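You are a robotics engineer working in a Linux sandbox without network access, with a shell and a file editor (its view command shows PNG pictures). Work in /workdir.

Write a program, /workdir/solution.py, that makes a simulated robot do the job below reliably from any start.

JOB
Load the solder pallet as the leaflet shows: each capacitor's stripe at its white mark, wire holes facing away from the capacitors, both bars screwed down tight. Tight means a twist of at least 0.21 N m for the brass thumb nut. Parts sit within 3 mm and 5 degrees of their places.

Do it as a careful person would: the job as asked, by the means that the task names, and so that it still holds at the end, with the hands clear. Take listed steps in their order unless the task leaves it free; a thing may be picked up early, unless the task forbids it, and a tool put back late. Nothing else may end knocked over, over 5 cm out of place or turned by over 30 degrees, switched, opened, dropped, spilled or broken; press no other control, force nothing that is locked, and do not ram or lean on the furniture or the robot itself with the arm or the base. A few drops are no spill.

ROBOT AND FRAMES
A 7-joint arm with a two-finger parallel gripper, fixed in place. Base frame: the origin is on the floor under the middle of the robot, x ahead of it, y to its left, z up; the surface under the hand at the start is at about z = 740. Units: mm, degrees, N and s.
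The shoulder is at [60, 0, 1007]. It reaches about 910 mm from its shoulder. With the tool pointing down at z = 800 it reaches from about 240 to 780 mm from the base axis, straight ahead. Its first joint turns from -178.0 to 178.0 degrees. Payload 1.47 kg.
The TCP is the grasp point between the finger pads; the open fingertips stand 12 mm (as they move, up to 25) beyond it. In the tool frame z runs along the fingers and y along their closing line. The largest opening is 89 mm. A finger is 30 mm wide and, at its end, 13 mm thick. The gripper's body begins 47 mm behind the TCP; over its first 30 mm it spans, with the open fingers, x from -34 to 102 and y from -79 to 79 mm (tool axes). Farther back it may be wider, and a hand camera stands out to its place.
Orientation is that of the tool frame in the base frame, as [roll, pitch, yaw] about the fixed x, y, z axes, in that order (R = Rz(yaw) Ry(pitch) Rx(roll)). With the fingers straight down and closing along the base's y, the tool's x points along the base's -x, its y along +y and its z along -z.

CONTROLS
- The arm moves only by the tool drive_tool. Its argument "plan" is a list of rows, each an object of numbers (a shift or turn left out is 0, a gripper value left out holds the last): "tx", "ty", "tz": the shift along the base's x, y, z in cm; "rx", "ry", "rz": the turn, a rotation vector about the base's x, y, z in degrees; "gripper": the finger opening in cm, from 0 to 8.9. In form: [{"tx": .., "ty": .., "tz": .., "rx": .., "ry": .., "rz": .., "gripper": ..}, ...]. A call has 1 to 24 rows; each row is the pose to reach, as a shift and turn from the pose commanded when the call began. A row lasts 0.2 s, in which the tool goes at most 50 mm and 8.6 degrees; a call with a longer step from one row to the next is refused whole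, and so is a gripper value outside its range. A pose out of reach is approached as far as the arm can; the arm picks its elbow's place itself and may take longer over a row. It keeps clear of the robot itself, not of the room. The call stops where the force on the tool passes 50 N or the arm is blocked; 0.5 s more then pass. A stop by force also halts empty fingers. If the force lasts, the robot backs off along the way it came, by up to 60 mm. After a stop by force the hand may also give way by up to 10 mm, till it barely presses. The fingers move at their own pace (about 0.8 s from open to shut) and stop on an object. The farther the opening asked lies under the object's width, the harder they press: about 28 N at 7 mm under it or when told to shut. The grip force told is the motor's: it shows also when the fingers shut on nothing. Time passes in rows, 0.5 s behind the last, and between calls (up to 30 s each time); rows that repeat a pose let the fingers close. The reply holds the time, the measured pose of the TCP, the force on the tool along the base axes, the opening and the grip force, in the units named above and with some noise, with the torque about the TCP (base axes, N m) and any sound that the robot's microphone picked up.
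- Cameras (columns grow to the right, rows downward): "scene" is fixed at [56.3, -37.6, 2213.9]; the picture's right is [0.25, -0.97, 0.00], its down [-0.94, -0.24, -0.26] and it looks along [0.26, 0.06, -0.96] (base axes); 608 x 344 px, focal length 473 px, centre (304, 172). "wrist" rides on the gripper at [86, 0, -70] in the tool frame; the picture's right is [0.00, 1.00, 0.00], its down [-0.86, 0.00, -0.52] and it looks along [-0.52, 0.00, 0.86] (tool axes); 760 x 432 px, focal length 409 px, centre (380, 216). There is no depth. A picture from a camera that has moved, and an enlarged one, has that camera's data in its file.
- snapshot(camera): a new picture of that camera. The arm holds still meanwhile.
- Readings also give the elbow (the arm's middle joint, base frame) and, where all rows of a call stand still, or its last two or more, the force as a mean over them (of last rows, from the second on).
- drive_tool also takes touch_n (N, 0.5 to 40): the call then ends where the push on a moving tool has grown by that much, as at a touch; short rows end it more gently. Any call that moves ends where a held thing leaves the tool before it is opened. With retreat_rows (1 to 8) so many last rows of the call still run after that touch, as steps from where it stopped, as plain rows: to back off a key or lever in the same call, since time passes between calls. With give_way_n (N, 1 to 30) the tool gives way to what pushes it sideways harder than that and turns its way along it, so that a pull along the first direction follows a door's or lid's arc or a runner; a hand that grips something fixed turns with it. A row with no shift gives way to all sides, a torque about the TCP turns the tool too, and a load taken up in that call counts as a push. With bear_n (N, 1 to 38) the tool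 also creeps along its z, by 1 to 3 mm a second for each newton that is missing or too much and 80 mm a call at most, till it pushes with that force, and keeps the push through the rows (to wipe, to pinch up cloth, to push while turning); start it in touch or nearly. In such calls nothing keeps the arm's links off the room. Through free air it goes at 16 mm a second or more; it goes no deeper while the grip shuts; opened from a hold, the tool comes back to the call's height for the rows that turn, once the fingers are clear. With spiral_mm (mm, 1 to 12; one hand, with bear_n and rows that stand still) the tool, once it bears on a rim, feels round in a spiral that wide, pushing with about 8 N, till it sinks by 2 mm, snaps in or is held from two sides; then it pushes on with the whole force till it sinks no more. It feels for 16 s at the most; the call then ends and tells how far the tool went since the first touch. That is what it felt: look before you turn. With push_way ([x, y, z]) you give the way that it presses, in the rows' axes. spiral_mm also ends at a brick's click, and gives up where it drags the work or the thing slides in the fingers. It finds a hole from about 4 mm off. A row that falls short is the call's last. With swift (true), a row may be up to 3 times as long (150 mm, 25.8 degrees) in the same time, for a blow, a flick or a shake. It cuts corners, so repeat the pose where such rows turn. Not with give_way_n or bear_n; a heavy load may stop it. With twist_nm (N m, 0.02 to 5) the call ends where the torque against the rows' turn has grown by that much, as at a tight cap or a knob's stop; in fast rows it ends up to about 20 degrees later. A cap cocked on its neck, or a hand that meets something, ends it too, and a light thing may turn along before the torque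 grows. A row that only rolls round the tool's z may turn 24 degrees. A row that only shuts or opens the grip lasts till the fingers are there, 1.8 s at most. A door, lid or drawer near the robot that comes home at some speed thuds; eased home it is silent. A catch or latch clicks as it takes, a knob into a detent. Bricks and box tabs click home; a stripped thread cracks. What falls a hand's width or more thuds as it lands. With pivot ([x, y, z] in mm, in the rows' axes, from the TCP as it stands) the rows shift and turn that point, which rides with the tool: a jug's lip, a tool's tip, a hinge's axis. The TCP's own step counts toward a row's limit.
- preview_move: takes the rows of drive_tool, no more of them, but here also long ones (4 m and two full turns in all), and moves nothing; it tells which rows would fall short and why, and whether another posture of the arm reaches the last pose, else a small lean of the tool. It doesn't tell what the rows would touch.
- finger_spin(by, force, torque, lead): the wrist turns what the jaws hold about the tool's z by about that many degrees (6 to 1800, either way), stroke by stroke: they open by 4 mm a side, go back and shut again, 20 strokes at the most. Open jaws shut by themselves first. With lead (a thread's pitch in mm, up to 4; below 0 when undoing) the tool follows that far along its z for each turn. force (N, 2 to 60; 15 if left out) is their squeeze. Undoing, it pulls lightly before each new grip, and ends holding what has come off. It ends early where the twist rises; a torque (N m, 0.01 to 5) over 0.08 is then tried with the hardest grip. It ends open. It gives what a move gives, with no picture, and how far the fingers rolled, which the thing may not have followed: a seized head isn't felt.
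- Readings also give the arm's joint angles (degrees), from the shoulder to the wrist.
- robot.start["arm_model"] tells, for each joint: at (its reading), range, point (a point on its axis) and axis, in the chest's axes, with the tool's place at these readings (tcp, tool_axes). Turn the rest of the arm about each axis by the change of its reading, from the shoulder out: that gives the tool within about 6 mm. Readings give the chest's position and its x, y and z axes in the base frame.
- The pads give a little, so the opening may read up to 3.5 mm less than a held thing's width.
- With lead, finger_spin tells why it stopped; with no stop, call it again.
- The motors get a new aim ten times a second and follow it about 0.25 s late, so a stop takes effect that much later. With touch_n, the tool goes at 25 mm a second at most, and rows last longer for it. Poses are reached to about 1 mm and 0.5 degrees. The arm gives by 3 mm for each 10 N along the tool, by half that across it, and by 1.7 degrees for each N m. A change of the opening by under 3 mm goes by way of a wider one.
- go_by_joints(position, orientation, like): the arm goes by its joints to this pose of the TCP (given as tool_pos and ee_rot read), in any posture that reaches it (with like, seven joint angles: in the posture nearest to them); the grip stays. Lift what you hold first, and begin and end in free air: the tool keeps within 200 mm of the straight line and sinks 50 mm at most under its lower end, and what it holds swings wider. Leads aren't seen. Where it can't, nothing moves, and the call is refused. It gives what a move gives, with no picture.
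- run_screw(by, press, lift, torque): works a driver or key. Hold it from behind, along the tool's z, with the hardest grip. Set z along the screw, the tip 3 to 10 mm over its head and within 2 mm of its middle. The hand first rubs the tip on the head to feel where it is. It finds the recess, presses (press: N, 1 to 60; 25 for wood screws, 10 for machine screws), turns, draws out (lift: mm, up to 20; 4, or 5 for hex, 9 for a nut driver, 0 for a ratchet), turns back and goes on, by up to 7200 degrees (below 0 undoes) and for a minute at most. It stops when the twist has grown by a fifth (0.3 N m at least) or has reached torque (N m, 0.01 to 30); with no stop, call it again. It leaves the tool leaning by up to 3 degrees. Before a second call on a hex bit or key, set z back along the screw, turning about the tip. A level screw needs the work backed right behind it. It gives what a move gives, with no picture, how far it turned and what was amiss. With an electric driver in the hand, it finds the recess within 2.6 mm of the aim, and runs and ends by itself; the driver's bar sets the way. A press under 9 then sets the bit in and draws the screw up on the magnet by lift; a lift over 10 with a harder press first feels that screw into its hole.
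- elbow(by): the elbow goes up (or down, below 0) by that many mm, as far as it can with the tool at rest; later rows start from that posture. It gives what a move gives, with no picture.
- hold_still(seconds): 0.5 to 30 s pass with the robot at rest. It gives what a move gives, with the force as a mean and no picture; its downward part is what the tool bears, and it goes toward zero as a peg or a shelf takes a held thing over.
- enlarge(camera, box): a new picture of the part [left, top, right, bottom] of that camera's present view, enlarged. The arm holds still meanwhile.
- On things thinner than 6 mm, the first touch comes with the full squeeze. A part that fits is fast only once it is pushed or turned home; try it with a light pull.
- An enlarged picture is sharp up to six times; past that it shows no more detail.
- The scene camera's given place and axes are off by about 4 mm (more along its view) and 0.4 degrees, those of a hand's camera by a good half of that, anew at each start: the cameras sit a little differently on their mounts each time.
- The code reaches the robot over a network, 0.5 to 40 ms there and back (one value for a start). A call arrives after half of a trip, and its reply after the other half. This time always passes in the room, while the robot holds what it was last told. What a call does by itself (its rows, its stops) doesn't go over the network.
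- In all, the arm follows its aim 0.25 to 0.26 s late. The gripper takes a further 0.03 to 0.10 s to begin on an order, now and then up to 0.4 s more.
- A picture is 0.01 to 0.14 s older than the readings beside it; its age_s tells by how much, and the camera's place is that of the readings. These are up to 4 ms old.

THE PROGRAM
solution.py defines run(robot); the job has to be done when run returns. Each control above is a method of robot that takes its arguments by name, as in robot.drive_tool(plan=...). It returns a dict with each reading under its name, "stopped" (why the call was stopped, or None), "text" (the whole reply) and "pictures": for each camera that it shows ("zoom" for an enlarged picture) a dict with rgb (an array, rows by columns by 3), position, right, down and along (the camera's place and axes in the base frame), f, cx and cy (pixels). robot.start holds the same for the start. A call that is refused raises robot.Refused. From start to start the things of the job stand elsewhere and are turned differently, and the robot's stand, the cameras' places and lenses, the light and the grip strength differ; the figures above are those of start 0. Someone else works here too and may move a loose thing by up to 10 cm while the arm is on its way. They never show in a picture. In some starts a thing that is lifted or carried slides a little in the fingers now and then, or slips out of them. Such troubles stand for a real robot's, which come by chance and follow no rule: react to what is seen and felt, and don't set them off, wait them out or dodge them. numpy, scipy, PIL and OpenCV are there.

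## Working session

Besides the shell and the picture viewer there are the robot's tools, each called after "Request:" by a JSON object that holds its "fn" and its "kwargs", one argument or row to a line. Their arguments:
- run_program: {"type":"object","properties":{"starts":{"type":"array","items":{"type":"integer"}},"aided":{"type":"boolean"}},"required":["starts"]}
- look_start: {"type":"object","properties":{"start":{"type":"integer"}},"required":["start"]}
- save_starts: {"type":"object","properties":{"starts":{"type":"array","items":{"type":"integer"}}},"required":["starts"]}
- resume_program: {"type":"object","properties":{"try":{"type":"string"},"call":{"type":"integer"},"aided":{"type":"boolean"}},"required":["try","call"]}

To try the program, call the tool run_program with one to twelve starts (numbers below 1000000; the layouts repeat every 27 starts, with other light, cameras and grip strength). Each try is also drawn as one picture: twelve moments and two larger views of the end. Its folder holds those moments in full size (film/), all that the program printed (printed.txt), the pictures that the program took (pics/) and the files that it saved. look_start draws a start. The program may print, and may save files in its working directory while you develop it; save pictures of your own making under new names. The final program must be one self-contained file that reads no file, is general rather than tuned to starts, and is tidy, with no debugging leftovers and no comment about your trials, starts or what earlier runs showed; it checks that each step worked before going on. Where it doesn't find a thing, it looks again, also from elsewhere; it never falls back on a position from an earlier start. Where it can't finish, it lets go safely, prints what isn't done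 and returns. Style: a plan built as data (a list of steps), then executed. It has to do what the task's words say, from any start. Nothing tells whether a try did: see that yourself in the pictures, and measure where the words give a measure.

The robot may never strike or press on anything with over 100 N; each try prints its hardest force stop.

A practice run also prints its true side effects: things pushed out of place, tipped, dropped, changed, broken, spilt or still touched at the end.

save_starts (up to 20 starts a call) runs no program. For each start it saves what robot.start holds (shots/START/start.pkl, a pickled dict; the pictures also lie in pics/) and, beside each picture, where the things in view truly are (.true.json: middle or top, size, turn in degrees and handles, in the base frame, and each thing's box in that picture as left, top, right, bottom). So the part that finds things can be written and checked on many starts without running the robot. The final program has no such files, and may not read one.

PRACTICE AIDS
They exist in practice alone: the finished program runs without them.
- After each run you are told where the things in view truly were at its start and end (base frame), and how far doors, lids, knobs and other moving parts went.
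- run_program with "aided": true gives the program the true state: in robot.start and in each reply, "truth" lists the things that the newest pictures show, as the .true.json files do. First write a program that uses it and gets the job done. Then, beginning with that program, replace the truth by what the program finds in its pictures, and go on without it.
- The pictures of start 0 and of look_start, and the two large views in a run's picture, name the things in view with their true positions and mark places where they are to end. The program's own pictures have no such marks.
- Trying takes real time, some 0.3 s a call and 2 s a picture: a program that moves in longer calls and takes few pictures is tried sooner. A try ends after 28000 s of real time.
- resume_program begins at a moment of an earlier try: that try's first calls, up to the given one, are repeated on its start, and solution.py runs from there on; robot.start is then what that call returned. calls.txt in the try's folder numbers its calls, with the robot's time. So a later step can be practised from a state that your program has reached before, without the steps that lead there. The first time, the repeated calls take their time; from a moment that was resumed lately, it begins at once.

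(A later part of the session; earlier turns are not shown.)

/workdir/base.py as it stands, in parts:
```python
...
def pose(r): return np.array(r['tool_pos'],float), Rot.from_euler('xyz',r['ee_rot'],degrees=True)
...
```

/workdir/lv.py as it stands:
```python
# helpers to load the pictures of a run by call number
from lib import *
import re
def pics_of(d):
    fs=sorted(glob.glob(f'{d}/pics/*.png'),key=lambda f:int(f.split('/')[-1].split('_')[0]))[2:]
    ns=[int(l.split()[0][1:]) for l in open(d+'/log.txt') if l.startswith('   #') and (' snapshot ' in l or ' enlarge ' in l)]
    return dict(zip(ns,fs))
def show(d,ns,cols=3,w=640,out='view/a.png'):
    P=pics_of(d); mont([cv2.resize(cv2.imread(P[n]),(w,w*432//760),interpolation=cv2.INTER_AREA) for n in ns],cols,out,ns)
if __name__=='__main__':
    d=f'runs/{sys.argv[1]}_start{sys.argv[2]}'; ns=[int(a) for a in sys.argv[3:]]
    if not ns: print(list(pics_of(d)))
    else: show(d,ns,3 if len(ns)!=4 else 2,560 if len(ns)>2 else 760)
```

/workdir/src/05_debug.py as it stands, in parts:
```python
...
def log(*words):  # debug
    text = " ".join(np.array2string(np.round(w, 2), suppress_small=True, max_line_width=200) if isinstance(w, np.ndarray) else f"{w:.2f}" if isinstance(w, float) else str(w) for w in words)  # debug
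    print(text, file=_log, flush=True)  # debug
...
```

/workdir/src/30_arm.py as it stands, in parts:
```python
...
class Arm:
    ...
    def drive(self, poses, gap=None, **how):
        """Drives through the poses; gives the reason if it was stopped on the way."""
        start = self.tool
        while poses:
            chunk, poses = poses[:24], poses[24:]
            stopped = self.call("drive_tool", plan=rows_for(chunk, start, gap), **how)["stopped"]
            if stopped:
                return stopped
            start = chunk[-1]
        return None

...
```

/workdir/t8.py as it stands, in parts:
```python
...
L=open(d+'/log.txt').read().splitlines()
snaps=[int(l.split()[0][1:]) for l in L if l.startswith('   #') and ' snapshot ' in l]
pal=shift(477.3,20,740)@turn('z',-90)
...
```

View /workdir/runs/018_start28/film.png

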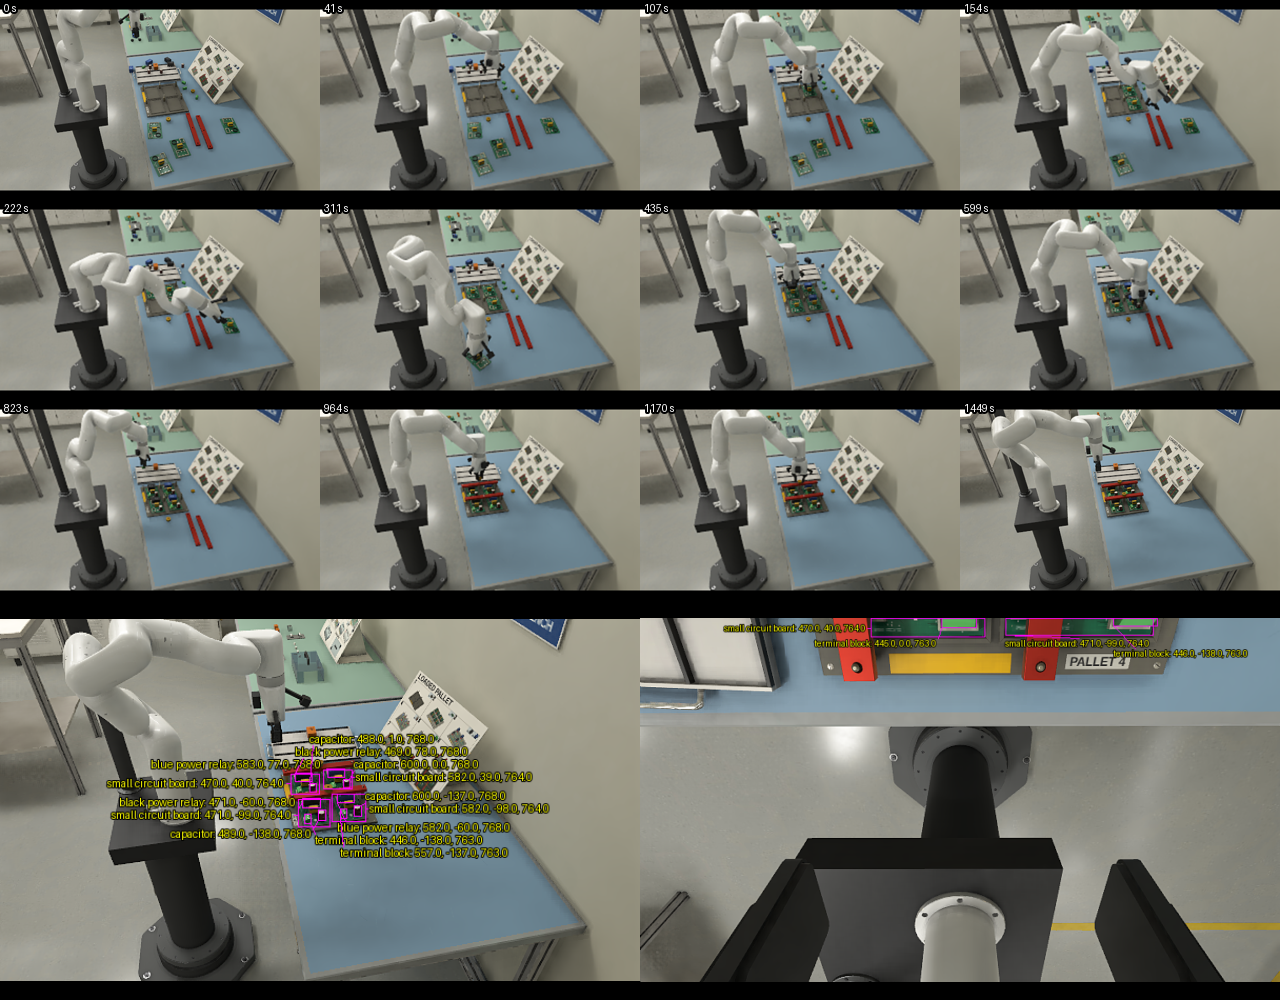

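```bash
cd /workdir; cat > ll.py <<'E'
# ll.py RUN START from to : compact log lines
import sys,re
L=open(f'runs/{sys.argv[1]}_start{sys.argv[2]}/log.txt').read().splitlines()
for l in L[int(sys.argv[3])-1:int(sys.argv[4])]:
    if l.startswith('   #'):
        if ' enlarge ' in l or ' snapshot ' in l: l='   '+l.split()[0]+' '+l.split()[2][:4]
        else:
            l=re.sub(r'^   (#\d+) \S+ ','   \\1 ',l).replace('drive_tool','d').replace("'touch_n': ",'t').replace('the force on the tool changed by as much as was asked','touch')
            l=re.sub(r'; the commanded pose.*?(\[|$)',' \\1',l); l=re.sub(r'\s+',' ',l); l='   '+l.replace('stopped in row','row').strip()
            if len(sys.argv)<6: l=re.sub(r' F \[.*?\]','',l)
    print(l[:230])
E
python ll.py 018 49 425 598
```

```text
   #265 d 12 (533.1 262.0 809.9 | -0.2 lean 0.4) gap 29.50 q [ 44 26 -16 111 10 45 22]
   #266 d 3 (531.7 260.7 809.9 | -0.2 lean 0.4) gap 29.50 q [ 44 26 -16 111 10 44 22]
   #267 d 5 {t6} (532.0 261.0 791.3 | -0.2 lean 0.4) gap 29.50 q [ 43 28 -15 112 11 42 22]
   #268 d 2 (531.9 261.0 791.5 | -0.2 lean 0.4) gap 21.70 q [ 43 28 -15 112 11 42 22]
   #269 enla
  in hand 0.70 [-0.06 -0.22  0.01] [ 0.  0. -0.]
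   #270 d 3 (532.0 260.8 798.9 | -0.2 lean 0.4) gap 21.70 q [ 43 27 -15 111 11 43 22]
   #271 d 19 (602.0 -138.3 813.9 | -59.6 lean 0.6) gap 21.70 q [ 14 32 -32 106 23 48 30]
   #272 enla
  hold 0.46 0.58 3.47 [-5.02 -0.08  1.64] [-0.   -8.07 -0.  ]
  SLID
   #273 snap
  carrier 0.88 [-0.07  0.9 ] -0.20
   #274 d 5 (600.0 -136.1 801.0 | -60.4 lean 7.5) gap 21.70 q [ 22 32 -37 112 21 38 35]
   #275 d 3 (601.5 -138.0 802.3 | -60.4 lean 7.5) gap 21.70 q [ 22 32 -37 112 21 39 34]
   #276 d 3 (600.5 -137.1 802.4 | -60.4 lean 7.5) gap 21.70 q [ 22 32 -37 112 21 39 34]
   #277 d 3 (600.7 -138.1 802.0 | -60.4 lean 7.5) gap 21.70 q [ 22 32 -37 112 21 39 34]
   #278 d 3 (600.7 -137.0 802.2 | -60.4 lean 7.5) gap 21.70 q [ 22 32 -37 112 21 39 34]
   #279 d 3 (601.6 -137.1 802.1 | -60.4 lean 7.5) gap 21.70 q [ 22 32 -37 112 21 39 34]
   #280 d 12 {t5} (601.7 -137.1 798.5 | -60.4 lean 7.5) gap 21.70 q [ 22 33 -37 112 21 38 34] row 8: touch
   #281 d 10 {t8} (601.8 -138.0 798.4 | -60.4 lean 7.5) gap 21.70 q [ 21 33 -37 112 21 38 34] row 6: touch
   #282 d 10 {t12} (601.7 -137.9 798.3 | -60.4 lean 7.6) gap 21.70 q [ 21 33 -36 112 21 38 34] row 9: touch
  insert 0 height 4.17 [ 0.74 -0.64] [ 0.02  0.33 -0.35]
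   #283 d 4 (601.1 -138.7 808.5 | -60.4 lean 7.7) gap 21.70 q [ 22 31 -37 112 20 39 35]
   #284 enla
  hold 0.67 0.75 1.66 [-0.34 -0.03  1.22] [-0.    3.63 -0.  ]
   #285 snap
  carrier 0.83 [ 0.64 -0.92] -0.22
   #286 d 4 (601.6 -137.1 802.4 | -60.5 lean 7.8) gap 21.70 q [ 22 32 -37 112 21 38 34]
   #287 d 3 (601.6 -138.6 801.9 | -60.5 lean 7.8) gap 21.70 q [ 21 32 -37 112 21 38 34]
   #288 d 3 (601.6 -138.5 801.9 | -60.5 lean 7.8) gap 21.70 q [ 21 32 -37 112 21 38 34]
   #289 d 12 {t5} (601.8 -138.3 798.7 | -60.5 lean 7.8) gap 21.70 q [ 21 32 -36 112 21 38 34] row 6: touch
   #290 d 10 {t8} (601.4 -137.6 798.3 | -60.4 lean 7.7) gap 21.70 q [ 21 32 -36 112 21 38 34] row 5: touch
   #291 d 10 {t12} (601.5 -138.0 798.4 | -60.5 lean 7.8) gap 21.70 q [ 21 32 -36 112 21 38 34] row 8: touch
  insert 1 height 4.28 [0.05 0.25] [-0.01 -0.03 -0.19]
   #292 d 4 (602.3 -138.4 808.6 | -60.5 lean 7.8) gap 21.70 q [ 22 31 -37 112 20 39 35]
   #293 enla
  hold 0.67 0.73 1.65 [-0.21 -0.04  1.04] [0.   3.56 0.  ]
   #294 snap
  carrier 0.84 [-0.31 -0.31] -0.01
   #295 d 4 (600.3 -138.5 802.2 | -60.0 lean 7.8) gap 21.70 q [ 21 32 -36 112 20 38 34]
   #296 d 3 (601.4 -138.5 802.0 | -60.0 lean 7.8) gap 21.70 q [ 21 32 -36 112 20 38 34]
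   #297 d 12 {t5} (601.5 -138.5 798.5 | -60.0 lean 7.7) gap 21.70 q [ 21 32 -36 112 21 37 34] row 8: touch
   #298 d 10 {t8} (601.2 -138.4 798.4 | -60.0 lean 7.7) gap 21.70 q [ 21 32 -36 112 21 37 34] row 6: touch
   #299 d 10 {t12} (601.5 -138.2 798.3 | -60.0 lean 7.7) gap 21.70 q [ 21 32 -36 112 21 37 34] row 8: touch
  insert 2 height 4.18 [0.37 0.36] [0.08 0.02 0.32]
   #300 d 4 (601.7 -138.3 807.6 | -60.0 lean 7.8) gap 21.70 q [ 21 31 -37 112 20 38 34]
   #301 enla
  hold 0.68 0.74 1.67 [-0.34 -0.03  1.21] [-0.    3.64 -0.  ]
   #302 snap
  carrier 0.84 [ 0.23 -0.13] 0.07
   #303 d 4 (601.7 -138.5 802.7 | -60.5 lean 7.8) gap 21.70 q [ 21 32 -36 112 20 38 35]
   #304 d 3 (601.7 -138.9 801.8 | -60.5 lean 7.8) gap 21.70 q [ 21 32 -36 112 20 38 35]
   #305 d 3 (600.8 -138.8 802.8 | -60.5 lean 7.8) gap 21.70 q [ 21 32 -36 112 20 38 35]
   #306 d 3 (600.8 -138.8 802.7 | -60.5 lean 7.8) gap 21.70 q [ 21 32 -36 112 20 38 35]
   #307 d 3 (601.7 -138.9 801.6 | -60.5 lean 7.8) gap 21.70 q [ 21 32 -36 112 20 38 35]
   #308 d 3 (600.5 -139.0 802.8 | -60.5 lean 7.8) gap 21.70 q [ 21 32 -36 112 20 38 35]
   #309 d 13 {t5} (601.4 -138.1 798.4 | -60.5 lean 7.8) gap 21.70 q [ 21 32 -36 112 21 37 35] row 9: touch
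   #310 d 10 {t8} (601.4 -138.0 798.4 | -60.5 lean 7.8) gap 21.70 q [ 21 32 -36 112 20 37 35] row 6: touch
   #311 d 10 {t12} (600.9 -138.1 798.5 | -60.5 lean 7.8) gap 21.70 q [ 21 32 -36 112 21 37 34] row 8: touch
  insert 3 height 4.38 [-0.51  0.57] [ 0.09 -0.2  -0.22]
   #312 d 4 (601.6 -138.5 807.8 | -60.4 lean 7.7) gap 21.70 q [ 21 31 -36 112 20 39 35]
   #313 enla
  hold 0.69 0.73 1.66 [-0.29 -0.03  1.16] [-0.    3.62 -0.  ]
   #314 snap
  carrier 0.84 [0.06 0.09] -0.09
   #315 d 4 (600.8 -138.2 802.8 | -60.2 lean 7.8) gap 21.70 q [ 21 32 -36 112 20 38 35]
   #316 d 3 (601.7 -139.3 802.8 | -60.2 lean 7.8) gap 21.70 q [ 21 32 -36 112 20 38 34]
   #317 d 3 (601.4 -138.1 801.5 | -60.2 lean 7.8) gap 21.70 q [ 21 32 -36 112 20 38 34]
   #318 d 3 (600.5 -138.4 802.5 | -60.2 lean 7.8) gap 21.70 q [ 21 32 -36 112 20 38 35]
   #319 d 3 (602.4 -139.0 801.7 | -60.2 lean 7.8) gap 21.70 q [ 21 32 -36 112 20 38 34]
   #320 d 3 (602.3 -138.7 802.6 | -60.2 lean 7.8) gap 21.70 q [ 21 32 -36 112 20 38 34]
   #321 d 13 {t5} (601.6 -138.8 798.8 | -60.2 lean 7.8) gap 21.70 q [ 20 32 -36 112 20 37 34] row 7: touch
   #322 d 10 {t8} (601.8 -138.8 798.8 | -60.2 lean 7.8) gap 21.70 q [ 20 32 -36 112 20 37 34] row 7: touch
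   #323 d 10 {t12} (601.6 -138.5 798.7 | -60.2 lean 7.9) gap 21.70 q [ 20 32 -36 112 20 37 34] row 9: touch
  insert 4 height 4.58 [0.19 0.11] [ 0.   -0.25  0.17]
   #324 d 4 (600.8 -137.8 807.6 | -60.2 lean 8.0) gap 21.70 q [ 21 31 -36 113 19 38 35]
   #325 enla
  hold 0.67 0.64 1.70 [ 0.66 -0.05 -0.61] [-0.    2.69 -0.  ]
   #326 snap
  carrier 0.85 [-0.09  0.31] 0.07
   #327 d 4 (602.0 -139.0 802.5 | -60.2 lean 7.7) gap 21.70 q [ 20 32 -36 112 20 38 35]
   #328 d 3 (600.9 -138.1 802.4 | -60.2 lean 7.7) gap 21.70 q [ 21 32 -36 112 20 38 35]
   #329 d 3 (601.4 -138.3 801.7 | -60.2 lean 7.7) gap 21.70 q [ 21 32 -36 112 20 38 35]
   #330 d 12 {t5} (601.8 -138.4 798.4 | -60.2 lean 7.7) gap 21.70 q [ 20 32 -35 112 20 38 35] row 7: touch
   #331 d 10 {t8} (601.7 -138.2 798.3 | -60.2 lean 7.7) gap 21.70 q [ 20 32 -35 112 20 38 35] row 6: touch
   #332 d 10 {t12} (601.7 -138.1 798.3 | -60.2 lean 7.7) gap 21.70 q [ 20 32 -35 112 20 38 35] row 8: touch
  insert 5 height 4.17 [0.33 0.18] [-0.07  0.28  0.03]
TROUBLE the capacitor does not go into its place
   #333 d 2 (600.9 -138.6 837.0 | -60.1 lean 7.7) gap 21.70 q [ 22 28 -38 111 16 42 37]
   #334 elbow 0 {'by': 300} (600.9 -138.9 837.0 | -60.2 lean 7.8) gap 21.70 q [ 16 26 -31 112 11 41 41]
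   #335 d 16 (430.9 -449.4 822.3 | -120.2 lean 7.8) gap 21.70 q [-12 38 -43 102 24 48 57]
   #336 enla
  hold 0.59 0.64 1.62 [-0.43  0.01  1.42] [0.  3.7 0. ]
   #337 d 4 (428.8 -449.9 795.6 | -120.2 lean 7.6) gap 21.70 q [-13 40 -41 102 25 46 56]
   #338 d 15 {t4} (429.3 -449.9 780.6 | -120.2 lean 7.6) gap 21.70 q [-14 42 -40 102 26 44 56] row 12: touch
   #339 d 2 (429.3 -449.9 780.6 | -120.2 lean 7.6) gap 29.70 q [-14 42 -40 102 26 44 56]
   #340 d 6 (428.0 -451.0 840.0 | -120.2 lean 7.6) gap 29.70 q [-11 36 -44 101 22 51 57]
   #341 elbow 0 {'by': 300} (428.1 -450.9 839.9 | -120.2 lean 7.6) gap 29.70 q [-25 30 -27 102 8 48 66]
   #342 d 22 (499.8 281.2 966.0 | -31.1 lean 30.9) gap 88.60 q [ 20 5 23 117 -39 56 96]
   #343 snap
   #344 d 23 (532.2 224.1 965.1 | 88.9 lean 31.1) gap 88.60 q [ 4 5 11 117 36 55 -94]
   #345 snap
  move 0.35 22 (609.8 258.0 790.3 | 30.0 lean 0.0) -> (601.7 -138.2 790.9 | -60.1 lean 0.0)
   #346 d 14 (609.5 258.8 852.0 | 30.0 lean 0.2) gap 59.60 q [26 33 -1 91 1 56 -5]
   #347 enla
  examine capacitor 0.60 (609.8 258.1 752.0 | -0.0 lean 0.0) free 0.04 (609.4 256.9 751.6 | -0.0 lean 2.3)
  stripe (609.8 258.1 752.0 | 152.5 lean 0.0)
  sits its seat on the far right board [  8.07 396.27  -0.6 ] [   0.     -0.   -117.44]
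  move 0.14 22 (609.8 258.1 790.3 | 2.5 lean 0.0) -> (601.7 -138.2 790.9 | 119.9 lean 0.0)
   #348 d 11 (608.9 256.3 809.3 | 2.5 lean 0.0) gap 29.60 q [30 36 -6 93 4 51 20]
   #349 d 3 (610.4 258.5 808.7 | 2.5 lean 0.0) gap 29.60 q [30 37 -6 92 4 51 20]
   #350 d 3 (609.3 258.7 809.7 | 2.5 lean 0.0) gap 29.60 q [30 36 -6 93 4 51 20]
   #351 d 3 (610.4 257.5 810.9 | 2.5 lean 0.0) gap 29.60 q [30 36 -6 92 4 51 20]
   #352 d 3 (609.5 258.9 809.4 | 2.5 lean 0.0) gap 29.60 q [30 37 -6 92 4 51 20]
   #353 d 3 (609.3 257.8 809.3 | 2.5 lean 0.0) gap 29.60 q [30 36 -6 93 4 51 20]
   #354 d 5 {t6} (611.0 258.2 789.7 | 2.5 lean 0.0) gap 29.60 q [29 39 -5 93 4 49 20]
   #355 d 2 (611.0 258.2 789.7 | 2.5 lean 0.0) gap 21.50 q [29 39 -5 93 4 49 20]
   #356 enla
  in hand 0.75 [-0.03 -0.28  0.08] [-0.  0.  0.]
   #357 d 3 (609.8 257.8 798.2 | 2.5 lean 0.0) gap 21.50 q [30 38 -5 93 4 50 20]
   #358 d 23 (600.9 -137.0 810.4 | 120.1 lean 0.0) gap 21.50 q [ -20 28 7 107 -4 46 -131]
   #359 enla
  hold 0.80 0.79 0.07 [ 0.1  -0.03 -0.17] [ 0.   -0.17 -0.  ]
   #360 snap
  carrier 0.90 [-0.34 -0.94] 0.10
   #361 d 4 (601.4 -137.1 798.5 | 120.1 lean 0.0) gap 21.50 q [ -20 29 6 107 -5 44 -131]
   #362 d 3 (601.1 -138.2 798.5 | 120.1 lean 0.0) gap 21.50 q [ -20 29 6 107 -5 44 -131]
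   #363 d 3 (601.1 -138.2 798.5 | 120.1 lean 0.0) gap 21.50 q [ -20 29 6 107 -5 44 -131]
   #364 d 3 (600.1 -137.2 798.4 | 120.1 lean 0.0) gap 21.50 q [ -20 29 6 107 -5 44 -131]
   #365 d 3 (601.3 -138.2 799.5 | 120.1 lean 0.0) gap 21.50 q [ -20 29 6 107 -5 44 -131]
   #366 d 3 (601.5 -138.2 798.0 | 120.1 lean 0.0) gap 21.50 q [ -20 29 6 107 -5 44 -131]
   #367 d 12 {t5} (601.5 -137.3 790.4 | 120.1 lean 0.1) gap 21.50 q [ -20 30 6 107 -5 43 -131] row 12: touch
  insert 0 height 0.02 [0.43 0.54] [-0.04  0.08  0.04]
   #368 d 2 (601.5 -137.3 790.4 | 120.1 lean 0.1) gap 29.60 q [ -20 30 6 107 -5 43 -131]
   #369 d 6 (603.5 -137.8 850.5 | 120.1 lean 0.1) gap 29.60 q [ -21 25 7 104 -4 51 -132]
   #370 enla
  examine capacitor 0.72 (601.9 -138.6 752.6 | -90.0 lean 0.0) free 0.04 (601.1 -137.0 754.3 | -90.0 lean 1.6)
  stripe (601.9 -138.6 752.6 | -91.5 lean 0.0)
  sits its seat on the far right board [0.47 0.45 0.  ] [ 0.   0.  -1.5]
STEP put a capacitor on its seat on the near left board cpu 99.04
  move 26.69 22 (565.0 151.4 777.1 | -87.0 lean 51.6) -> (493.0 -363.8 771.8 | 105.0 lean 40.0)
   #371 preview_move 7 (603.5 -137.8 850.5 | 120.1 lean 0.1) gap 29.60 F None q [0] every row is in reach
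   #372 preview_move 3 (603.5 -137.8 850.5 | 120.1 lean 0.1) gap 29.60 F None q [0] every row is in reach
   #373 d 24 (552.6 121.1 857.1 | -29.0 lean 40.7) gap 59.70 q [ 37 16 -9 122 -52 52 100]
   #374 d 11 (539.5 190.8 830.4 | -86.9 lean 51.6) gap 59.70 q [ 49 28 -10 114 -55 62 154]
   #375 enla
  examine capacitor 0.17 (583.3 122.6 750.9 | -161.6 lean 90.0) free 0.01 (583.8 122.6 749.9 | -161.8 lean 89.5)
   #376 preview_move 3 (539.5 190.8 830.4 | -86.9 lean 51.6) gap 59.70 F None q [0] every row is in reach
   #377 d 2 (538.6 190.7 833.5 | -86.9 lean 51.6) gap 59.70 q [ 49 27 -10 114 -55 63 154]
   #378 d 18 (566.1 230.6 847.4 | 13.5 lean 52.0) gap 88.30 q [ 43 33 -1 102 -55 70 71]
   #379 enla
   #380 preview_move 2 (566.1 230.6 847.4 | 13.5 lean 52.0) gap 88.30 F None q [0] every row is in reach
   #381 d 2 (565.9 230.2 857.6 | 13.4 lean 52.0) gap 88.30 q [ 43 32 -1 102 -55 70 70]
   #382 d 14 (518.4 110.3 863.1 | -7.2 lean 51.6) gap 88.30 q [ 58 24 -60 156 -39 -52 49]
   #383 enla
  study capacitor 0.26 (568.0 151.1 750.9 | 42.3 lean 90.0) free 0.37 (589.7 125.2 759.6 | -143.5 lean 63.5)
  sits its seat on the near left board [100.23 124.12   7.  ] [ -51.99 -107.25  -32.16]
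  move 15.78 22 (585.8 130.1 782.3 | -51.7 lean 13.5) -> (500.0 -370.4 774.1 | 90.0 lean 40.0)
   #384 preview_move 3 (518.4 110.3 863.1 | -7.2 lean 51.6) gap 88.30 F None q [0] every row is in reach
   #385 preview_move 4 (518.4 110.3 863.1 | -7.2 lean 51.6) gap 88.30 F None q [0] every row is in reach
   #386 d 2 (518.9 109.6 904.1 | -7.1 lean 51.6) gap 88.30 q [ 71 7 -73 158 -40 -38 42]
   #387 elbow 0 {'by': 300} (519.0 109.7 904.0 | -7.1 lean 51.6) gap 88.30 q [ 71 7 -73 158 -40 -38 42]
   #388 d 19 (564.9 124.3 888.5 | -35.0 lean 15.8) gap 30.20 q [ 51 74 -92 90 -91 -94 176]
TROUBLE the arm did not get there: None
   #389 elbow 0 {'by': 300} (565.1 124.8 889.2 | -34.9 lean 16.2) gap 30.20 q [ 51 73 -91 91 -91 -93 175]
   #390 d 11 (564.2 124.1 888.6 | -34.8 lean 15.7) gap 88.20 q [ 51 75 -93 91 -90 -95 175]
TROUBLE the arm did not get there: None
   #391 elbow 0 {'by': 300} (564.1 124.4 888.3 | -34.8 lean 15.7) gap 89.00 q [ 51 74 -92 91 -91 -93 175]
   #392 d 11 (562.2 123.8 891.3 | -35.2 lean 15.2) gap 88.50 q [ 52 75 -94 92 -90 -94 175]
TROUBLE the arm did not get there: None
   #393 elbow 0 {'by': 300} (562.3 123.7 891.2 | -35.3 lean 15.3) gap 88.50 q [ 52 74 -93 92 -91 -93 175]
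   #394 d 11 (562.1 123.7 891.7 | -35.0 lean 14.9) gap 88.90 q [ 52 75 -94 92 -90 -94 175]
TROUBLE the arm did not get there: None
```

```bash
cd /workdir; python ll.py 018 42 60 300 | grep -v "enla\|snap\| d 3 " | cut -c1-170 | head -150
```

```text
  blob capacitor [843. -53.] 0.18 (856.0 -49.6 768.5 | 0.0 lean 0.0)
FOUND [('board', [0.92, 0.9, np.float64(0.55), 0.88]), ('bar', [0.79, 0.72]), ('orange relay', [0.91]), ('blue relay', [0.79, 0.88]), ('thumb nut', [0.74, 0.74]), ('termi
STEP put a board on the far left pocket cpu 49.59
  move 7.81 18 (541.7 -117.5 777.9 | -1.9 lean 10.0) -> (723.0 144.4 777.9 | 90.0 lean 10.0)
   #28 preview_move 5 (448.4 217.4 874.3 | 129.2 lean 0.3) gap 88.60 F None q [0] every row is in reach
   #29 preview_move 3 (448.4 217.4 874.3 | 129.2 lean 0.3) gap 88.60 F None q [0] every row is in reach
   #30 d 5 (447.3 219.3 1045.2 | 129.1 lean 0.3) gap 88.60 q [ -12 -9 38 112 6 75 -104]
   #31 elbow 0 {'by': 300} (447.4 219.4 1045.4 | 129.1 lean 0.3) gap 88.60 q [ -12 -9 38 112 6 75 -104]
   #32 d 24 (553.6 -119.4 923.1 | -1.7 lean 10.0) gap 59.70 q [-33 18 23 101 -9 72 -5]
   #33 d 5 (554.1 -121.0 838.1 | -1.7 lean 10.0) gap 59.70 q [-32 25 21 107 -12 61 -4]
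  examine board 0.91 (537.0 -115.0 740.0 | -92.0 lean 0.0) free 0.00 (537.0 -115.0 740.0 | -92.0 lean 0.2)
  sits the far left pocket [ -45.61 -304.59  -11.  ] [ 0.   -0.   -2.01]
  move 9.62 18 (541.3 -118.1 777.9 | -2.0 lean 10.0) -> (723.0 144.4 777.9 | 90.0 lean 10.0)
   #35 preview_move 2 (554.1 -121.0 838.1 | -1.7 lean 10.0) gap 59.70 F None q [0] every row is in reach
   #36 preview_move 4 (554.1 -121.0 838.1 | -1.7 lean 10.0) gap 59.70 F None q [0] every row is in reach
   #37 d 4 (552.7 -119.0 949.3 | -1.7 lean 9.9) gap 59.70 q [-32 17 22 98 -8 76 -6]
   #38 d 11 (542.2 -119.0 796.0 | -1.8 lean 9.8) gap 25.80 q [-32 27 21 111 -14 54 -2]
   #40 d 5 {t6} (541.4 -118.0 777.6 | -2.3 lean 9.9) gap 25.80 q [-32 29 20 112 -15 52 -1]
   #41 d 2 (541.9 -117.9 777.3 | -2.3 lean 9.9) gap 17.80 q [-32 29 20 112 -15 52 -1]
  in hand 0.69 [ 0.31 -0.11 -0.02] [-0.   -0.   -0.12]
   #44 d 24 (690.3 99.5 1056.9 | 73.6 lean 8.7) gap 17.80 q [ 7 55 30 19 -34 111 -59]
   #45 d 7 (691.5 98.1 895.6 | 73.6 lean 8.7) gap 17.80 q [ -9 45 33 70 -31 77 -48]
TROUBLE the arm did not get there: None
   #46 elbow 0 {'by': 300} (691.6 97.7 896.1 | 73.5 lean 8.6) gap 17.80 q [ -2 42 22 70 -23 75 -52]
   #47 d 10 (722.0 145.2 816.5 | 90.0 lean 9.9) gap 17.80 q [ 4 56 22 59 -29 72 -63]
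  hold 0.76 0.77 0.31 [-0.1  -0.1   0.13] [-0.   -0.29  0.  ]
   #49 d 4 (723.4 143.8 791.9 | 90.0 lean 9.9) gap 17.80 q [ 4 58 21 59 -29 70 -62]
   #50 d 15 {t4} (722.9 145.4 777.3 | 90.0 lean 9.9) gap 17.80 q [ 4 60 21 60 -30 68 -62] row 14: touch
   #51 d 2 (723.0 145.4 777.3 | 90.0 lean 9.9) gap 26.60 q [ 4 60 21 60 -30 68 -62]
   #52 d 6 (722.3 145.2 839.1 | 90.0 lean 9.9) gap 26.60 q [ 4 55 21 58 -28 74 -64]
   #53 d 4 (723.1 144.0 946.9 | 90.0 lean 9.9) gap 26.60 q [ 8 54 21 40 -26 91 -69]
   #54 d 24 (524.5 -77.8 1035.1 | -73.9 lean 31.1) gap 88.90 q [ 2 -8 2 121 -34 64 91]
   #57 d 2 (525.7 -78.3 1049.7 | -73.7 lean 31.1) gap 88.90 q [ 2 -9 2 118 -33 66 90]
   #58 d 24 (511.0 -141.5 1029.1 | 46.5 lean 31.1) gap 88.90 q [ 15 -11 -42 122 26 60 -86]
   #59 d 1 (511.0 -141.5 1029.3 | 46.5 lean 31.2) gap 88.90 q [ 15 -11 -42 122 26 60 -86]
  gone board (537.4 -114.4 740.0 | -92.1 lean 0.0)
  blob board [ 551. -236.] 0.48 (550.2 -269.2 740.0 | -94.5 lean 0.0)
  move 3.36 18 (555.0 -272.6 776.3 | -4.5 lean 0.0) -> (587.6 186.6 787.3 | -0.0 lean 0.0)
   #61 d 2 (511.6 -140.2 1050.2 | 46.5 lean 31.1) gap 88.90 q [ 15 -12 -42 119 25 62 -83]
   #62 elbow 0 {'by': 300} (511.5 -140.3 1049.8 | 46.5 lean 31.1) gap 88.90 q [ 15 -12 -42 119 25 62 -83]
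   #63 d 18 (556.3 -275.2 885.7 | -4.4 lean 0.1) gap 59.80 q [ 7 30 -43 100 23 60 -40]
  examine board 0.90 (550.1 -269.9 740.0 | -94.5 lean 0.0) free 0.01 (550.0 -269.9 739.8 | -94.5 lean 0.5)
  sits the far left pocket [ -32.55 -459.49  -11.  ] [ 0.   -0.   -4.47]
  move 4.30 18 (549.8 -272.9 776.3 | -4.5 lean 0.0) -> (582.6 186.6 787.3 | -0.0 lean 0.0)
   #66 elbow 0 {'by': 300} (555.5 -275.8 944.9 | -4.5 lean 0.1) gap 60.00 q [ 1 23 -36 95 14 66 -34]
   #67 d 11 (547.1 -271.5 794.7 | -4.4 lean 0.3) gap 25.70 q [ -3 33 -29 106 22 46 -39]
   #70 d 5 {t6} (550.5 -272.0 777.6 | -4.4 lean 0.3) gap 25.70 q [ -4 36 -28 105 23 45 -40]
   #71 d 2 (550.6 -272.0 777.9 | -4.4 lean 0.2) gap 17.70 q [ -4 36 -28 105 23 45 -40]
  in hand 0.86 [ 0.11 -0.    0.05] [-0.    0.    0.18]
   #74 d 24 (582.8 187.9 806.9 | -0.3 lean 0.2) gap 17.70 q [ 32 29 -14 107 10 46 14]
  hold 0.70 0.72 0.21 [-0.03 -0.11  0.05] [-0.   -0.16  0.  ]
  carrier 0.85 [ 0.07 -0.46] 0.02
   #77 d 4 (584.3 185.8 793.5 | 0.2 lean 0.7) gap 17.70 q [ 31 30 -13 107 10 44 12]
   #83 d 10 {t5} (583.4 186.1 788.9 | 0.1 lean 0.4) gap 17.70 q [ 32 30 -13 107 10 43 12] row 10: touch
  insert 0 height -0.03 [0.09 0.05] [ 0.06 -0.09  0.22]
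   #84 d 2 (583.3 186.1 788.8 | 0.1 lean 0.4) gap 26.50 q [ 32 30 -13 107 10 43 12]
   #85 d 6 (582.1 185.6 849.1 | 0.1 lean 0.4) gap 26.50 q [ 32 24 -14 106 8 51 14]
  examine board 0.91 (583.0 189.7 751.0 | -89.9 lean 0.0) free 0.00 (583.0 189.7 750.9 | -89.9 lean 0.1)
  sits the far left pocket [ 0.38  0.48 -0.  ] [ 0.   -0.    0.11]
STEP put a board on the far right pocket cpu 64.14
  move 2.07 18 (554.9 -272.7 776.3 | -4.5 lean 0.0) -> (587.7 48.4 787.3 | 0.0 lean 0.0)
   #87 d 4 (581.3 186.5 945.4 | 0.1 lean 0.4) gap 26.50 q [ 32 18 -15 99 5 64 16]
   #88 d 19 (554.3 -273.9 883.2 | -4.7 lean 0.0) gap 60.40 q [ -3 26 -31 101 15 58 -34]
  examine board 0.00 (545.1 -265.4 740.0 | -84.9 lean 0.0) free -0.00 (545.1 -265.4 740.1 | -84.7 lean 0.2)
   #90 preview_move 3 (554.3 -273.9 883.2 | -4.7 lean 0.0) gap 60.40 F None q [0] every row is in reach
   #92 elbow 0 {'by': 300} (555.2 -274.4 944.8 | -4.7 lean 0.0) gap 60.40 q [ -2 22 -32 95 13 66 -33]
   #93 d 16 (547.5 -273.7 964.5 | -84.5 lean 0.1) gap 88.90 q [ 9 23 -46 95 17 70 44]
   #95 preview_move 4 (547.5 -273.7 964.5 | -84.5 lean 0.1) gap 88.90 F None q [0] every row is in reach
   #97 elbow 0 {'by': 300} (546.6 -272.7 1045.3 | -84.5 lean 0.1) gap 88.90 q [ -5 18 -30 84 9 81 50]
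   #98 d 24 (557.1 -267.2 1044.6 | 75.2 lean 0.3) gap 88.90 q [ -20 18 -10 82 3 81 -105]
   #99 d 5 (556.8 -266.6 1035.8 | 75.0 lean 0.3) gap 88.90 q [ -20 17 -10 84 3 79 -105]
  study board 0.00 (571.7 -259.4 740.0 | -8.4 lean 0.0) free 0.01 (575.6 -268.3 759.0 | -6.7 lean 13.3)
TROUBLE the board is not where it was seen
   #101 d 24 (549.7 -233.8 1036.7 | -80.2 lean 30.0) gap 88.90 q [ 3 5 -18 106 -30 64 78]
   #102 d 4 (549.4 -232.8 1037.3 | -88.5 lean 31.3) gap 88.90 q [ 4 5 -18 106 -32 64 87]
   #104 d 23 (518.3 -288.5 1038.2 | 31.3 lean 31.0) gap 88.90 q [-16 5 -29 106 36 66 -90]
  blob board [ 423. -286.] 0.40 (409.3 -270.2 740.0 | 92.9 lean 0.0)
  blob board [ 425. -290.] 0.40 (409.3 -270.2 740.0 | 92.9 lean 0.0)
  move 7.43 26.20 (409.5 -275.0 774.8 | -87.0 lean 20.0) -> (550.0 -304.9 774.8 | -90.0 lean 20.0)
   #106 preview_move 5 (518.3 -288.5 1038.2 | 31.3 lean 31.0) gap 88.90 F None q [0] every row is in reach
   #107 preview_move 5 (518.3 -288.5 1038.2 | 31.3 lean 31.0) gap 88.90 F None q [0] every row is in reach
   #108 d 24 (281.6 -293.8 830.5 | -87.1 lean 20.0) gap 59.80 q [-28 7 -30 132 15 60 19]
   #109 d 6 (411.1 -293.6 831.4 | -87.0 lean 19.9) gap 59.80 q [-24 21 -24 114 23 65 26]
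  examine board 0.71 (409.4 -269.9 740.0 | 92.9 lean 0.0) free -0.01 (409.3 -269.3 739.5 | 92.9 lean 0.5)
  sits the far right pocket [-173.32 -321.3   -11.  ] [  -0.     -0.   -177.14]
  move 6.78 26.20 (409.6 -274.8 774.8 | -87.1 lean 20.0) -> (550.0 -304.9 774.8 | -90.0 lean 20.0)
   #111 preview_move 2 (411.1 -293.6 831.4 | -87.0 lean 19.9) gap 59.80 F None q [0] every row is in reach
   #112 preview_move 2 (411.1 -293.6 831.4 | -87.0 lean 19.9) gap 59.80 F None q [0] every row is in reach
   #113 d 8 (409.9 -275.9 798.9 | -87.0 lean 19.9) gap 33.90 q [-23 22 -22 118 25 59 26]
   #115 d 6 {t6} (408.8 -275.0 773.0 | -87.1 lean 20.0) gap 33.90 q [-24 25 -21 119 27 56 24]
   #116 d 2 (409.6 -274.8 773.1 | -87.1 lean 20.0) gap 25.70 q [-24 25 -21 119 27 56 24]
  in hand 0.86 [ 0.26 -0.11  0.39] [0.   0.   0.08]
   #119 d 22 (549.2 -306.8 815.3 | -90.4 lean 20.0) gap 25.70 q [-23 42 -20 84 30 72 37]
  hold 0.71 0.73 0.32 [-0.1   0.02 -0.15] [-0.   -0.24  0.  ]
   #121 d 4 (550.1 -305.2 786.4 | -89.9 lean 20.4) gap 25.70 q [-24 44 -19 84 31 70 36]
   #122 d 15 {t4} (551.8 -303.9 773.4 | -89.9 lean 20.4) gap 25.70 q [-24 46 -18 84 31 69 35] row 10: touch
   #123 d 2 (551.8 -303.9 773.4 | -89.9 lean 20.4) gap 34.00 q [-24 46 -18 84 31 69 35]
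   #124 d 6 (550.7 -303.4 834.8 | -89.9 lean 20.4) gap 34.00 q [-24 40 -20 83 29 75 38]
  move 3.11 26.20 (551.8 -295.9 778.1 | -90.0 lean 0.0) -> (582.7 48.4 789.1 | 90.0 lean 0.0)
   #125 d 2 (549.5 -303.2 852.6 | -89.9 lean 20.4) gap 34.00 q [-23 39 -20 83 28 77 38]
   #126 d 8 (552.6 -297.5 933.9 | -90.0 lean 0.2) gap 59.80 q [ -9 24 -27 94 12 65 51]
  examine board 0.73 (551.5 -299.1 740.0 | 90.1 lean 0.0) free 0.01 (551.6 -299.0 739.7 | 90.1 lean 0.4)
  sits the far right pocket [ -31.16 -350.49  -11.  ] [  -0.    -0.  -179.9]
  move 3.00 26.20 (551.5 -296.1 778.1 | -89.9 lean 0.0) -> (582.7 48.4 789.1 | 90.0 lean 0.0)
   #128 d 2 (552.7 -297.0 945.1 | -90.0 lean 0.2) gap 59.80 q [ -9 23 -27 93 11 66 52]
   #129 d 11 (551.5 -294.5 793.8 | -90.0 lean 0.2) gap 34.20 q [-11 34 -23 102 17 47 48]
   #132 d 5 {t6} (551.7 -295.5 777.6 | -90.0 lean 0.2) gap 34.20 q [-11 36 -22 102 18 45 47]
   #133 d 2 (551.6 -295.5 777.6 | -90.0 lean 0.2) gap 26.30 q [-11 36 -22 102 18 45 47]
  in hand 0.69 [ 0.54 -0.12  0.27] [ 0.    0.   -0.05]
   #136 d 24 (570.7 -76.2 1058.3 | 25.2 lean 0.2) gap 26.30 q [ -1 7 -8 93 1 80 -34]
   #137 d 19 (583.7 47.1 807.6 | 90.0 lean 0.4) gap 26.30 q [ 4 23 2 115 -2 42 -84]
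  hold 0.81 0.82 0.28 [-0.17 -0.05  0.25] [-0.  -0.2  0. ]
  carrier 0.00 [ 0.23 -0.65] 0.02
   #140 d 4 (582.4 47.1 793.9 | 90.0 lean 0.3) gap 26.30 q [ 5 24 0 116 0 40 -85]
   #146 d 10 {t5} (582.7 47.0 790.4 | 90.0 lean 0.2) gap 26.30 q [ 5 25 0 116 0 40 -85] row 9: touch
   #147 d 7 {t8} (582.7 47.0 788.5 | 89.9 lean 0.3) gap 26.30 q [ 5 25 0 116 0 39 -85] row 7: touch
  insert 0 height -0.36 [-0.04 -0.37] [ 0.19 -0.05 -0.02]
   #148 d 2 (582.5 47.8 788.4 | 89.9 lean 0.3) gap 34.30 q [ 5 25 0 116 0 39 -85]
   #149 d 6 (581.4 47.6 849.7 | 89.9 lean 0.3) gap 34.30 q [ 5 18 0 114 0 48 -85]
  examine board 0.86 (582.7 51.7 751.0 | -90.0 lean 0.0) free 0.04 (582.7 51.4 750.3 | -90.0 lean 0.2)
  sits the far right pocket [-0.    0.33 -0.  ] [0. 0. 0.]
STEP put a board on the near left pocket cpu 102.68
  move 6.21 26.20 (409.6 -275.1 774.8 | -87.1 lean 20.0) -> (550.0 -304.9 774.8 | -90.0 lean 20.0)
   #151 preview_move 6 (581.4 47.6 849.7 | 89.9 lean 0.3) gap 34.30 F None q [0] every row is in reach
   #152 preview_move 6 (581.4 47.6 849.7 | 89.9 lean 0.3) gap 34.30 F None q [0] every row is in reach
   #153 d 6 (580.4 47.4 1044.3 | 89.9 lean 0.4) gap 34.30 q [ 4 8 1 94 0 77 -85]
   #154 d 24 (426.3 -265.5 1048.4 | -71.4 lean 18.7) gap 59.90 q [-20 6 -24 96 15 92 26]
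   #155 d 11 (414.4 -294.5 830.3 | -87.0 lean 20.2) gap 59.90 q [-24 22 -24 113 24 65 26]
  examine board 0.01 (402.4 -272.4 740.0 | 90.1 lean 0.0) free -0.00 (402.4 -272.8 740.2 | 89.9 lean 0.6)
   #157 preview_move 3 (414.4 -294.5 830.3 | -87.0 lean 20.2) gap 59.90 F None q [0] every row is in reach
   #158 d 17 (384.8 -280.1 887.7 | -167.0 lean 20.1) gap 88.70 q [-18 -8 -29 142 23 36 103]
   #160 preview_move 5 (384.8 -280.1 887.7 | -167.0 lean 20.1) gap 88.70 F None q [0] every row is in reach
   #161 d 5 (384.0 -278.3 1049.6 | -167.0 lean 20.1) gap 88.70 q [-20 -21 -26 126 9 62 119]
   #162 d 24 (435.1 -271.0 1048.0 | -6.7 lean 20.2) gap 88.70 q [-11 14 -25 86 -3 99 -29]
   #163 d 6 (433.0 -271.6 982.9 | -6.9 lean 20.1) gap 88.70 q [-10 14 -24 97 -3 88 -27]
  study board 0.01 (402.2 -271.8 740.0 | 90.0 lean 0.0) free 0.03 (439.3 -266.5 842.0 | -3.0 lean 22.4)
TROUBLE the board is not where it was seen
   #166 d 21 (415.9 -235.5 1013.4 | -97.6 lean 30.8) gap 88.70 q [ -3 -16 -15 130 -38 65 97]
   #168 d 2 (417.1 -234.7 1049.4 | -97.7 lean 30.8) gap 88.70 q [ -3 -17 -14 126 -37 70 94]
   #169 d 24 (373.6 -283.2 965.2 | 22.3 lean 31.3) gap 88.70 q [ 26 -54 -71 137 -28 52 -49]
   #170 d 2 (373.7 -283.2 965.4 | 22.3 lean 31.3) gap 88.70 q [ 26 -54 -71 137 -28 52 -49]
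  move 4.20 26.20 (722.8 140.7 776.1 | 0.0 lean 0.0) -> (550.0 -303.0 776.1 | -90.0 lean 0.0)
   #173 elbow 0 {'by': 300} (373.3 -282.7 1048.2 | 22.3 lean 31.3) gap 88.70 q [-19 -22 -32 128 21 62 -82]
   #174 d 24 (712.5 122.0 1046.2 | 0.9 lean 1.1) gap 60.20 q [ 9 52 5 27 -4 100 11]
TROUBLE the arm did not get there: None
   #175 d 13 (657.8 161.6 964.5 | -47.9 lean 31.0) gap 88.80 q [ 32 22 -9 95 -32 57 88]
   #177 d 23 (675.3 98.2 964.7 | 71.9 lean 31.1) gap 88.80 q [-18 24 22 94 25 55 -84]
  blob board [745. 148.] 0.55 (719.6 141.8 740.0 | -0.1 lean 0.0)
  move 5.99 18 (722.6 141.8 776.3 | 89.9 lean 0.0) -> (547.0 -300.0 776.3 | -90.0 lean 0.0)
   #179 d 10 (721.5 142.5 835.7 | 89.9 lean 0.2) gap 60.00 q [ 6 50 10 65 -9 66 -73]
```

```bash
cd /workdir; grep -h "^fixture\|^mount" runs/018_start*/log.txt | cut -c1-110; python - <<'E'
from lv import *
d='runs/018_start42'; P=pics_of(d); ns=list(P)[:7]; print(ns)
show(d,ns[1:7],3,560)
E
```

```text
mount [ 0.88 -0.13 -0.39] [-0.63  1.34  5.28] [-0.03 -0.02 -0.06] (526.4 -29.8 740.0 | -90.0 lean 0.0) [0.3535
fixture True 0.77 (546.1 268.0 740.0 | -92.4 lean 0.0)
fixture False 0.82 (809.7 61.2 740.0 | -83.4 lean 0.0)
mount [-0.37  0.75 -0.46] [ 1.63 -1.27  1.57] [0.15 0.09 0.11] (476.5 69.7 740.0 | -90.0 lean 0.0) [0.23399230
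fixture True 0.76 (512.6 364.5 740.0 | -90.0 lean 0.0)
fixture False 0.87 (751.3 24.9 740.0 | -90.4 lean 0.0)
mount [-0.88 -0.09 -0.74] [ 3.75 -1.11 -1.67] [0.07 0.17 0.13] (526.7 120.7 740.0 | -90.0 lean 0.0) [0.5328478
fixture True 0.79 (553.4 418.6 740.0 | -92.1 lean 0.0)
fixture False 0.82 (348.1 -28.5 740.0 | -90.1 lean 0.0)
mount [-1.1   0.18 -0.63] [ 0.52 -0.41 -5.66] [ 0.08 -0.05  0.17] (376.5 -30.2 740.0 | -90.0 lean 0.0) [0.1529
fixture True 0.77 (412.4 264.8 740.0 | -90.0 lean 0.0)
fixture False 0.91 (671.2 7.6 740.0 | -85.9 lean 0.0)
mount [ 0.03 -1.05 -0.55] [ 1.76 -0.3  -2.03] [0.01 0.13 0.08] (527.0 -30.0 740.0 | -90.0 lean 0.0) [0.1218845
fixture True 0.82 (563.5 264.9 740.0 | -90.0 lean 0.0)
fixture False 0.88 (800.5 -92.6 740.0 | -89.1 lean 0.0)
mount [-0.69  0.4  -0.41] [-0.78  0.45  2.37] [ 0.07 -0.05 -0.16] (477.1 69.8 740.0 | -90.0 lean 0.0) [0.22822
fixture True 0.64 (510.9 359.0 740.0 | -90.7 lean 0.0)
fixture False 0.56 (758.5 96.3 740.0 | -87.3 lean 0.0)
[4, 6, 9, 12, 15, 17, 19]
```

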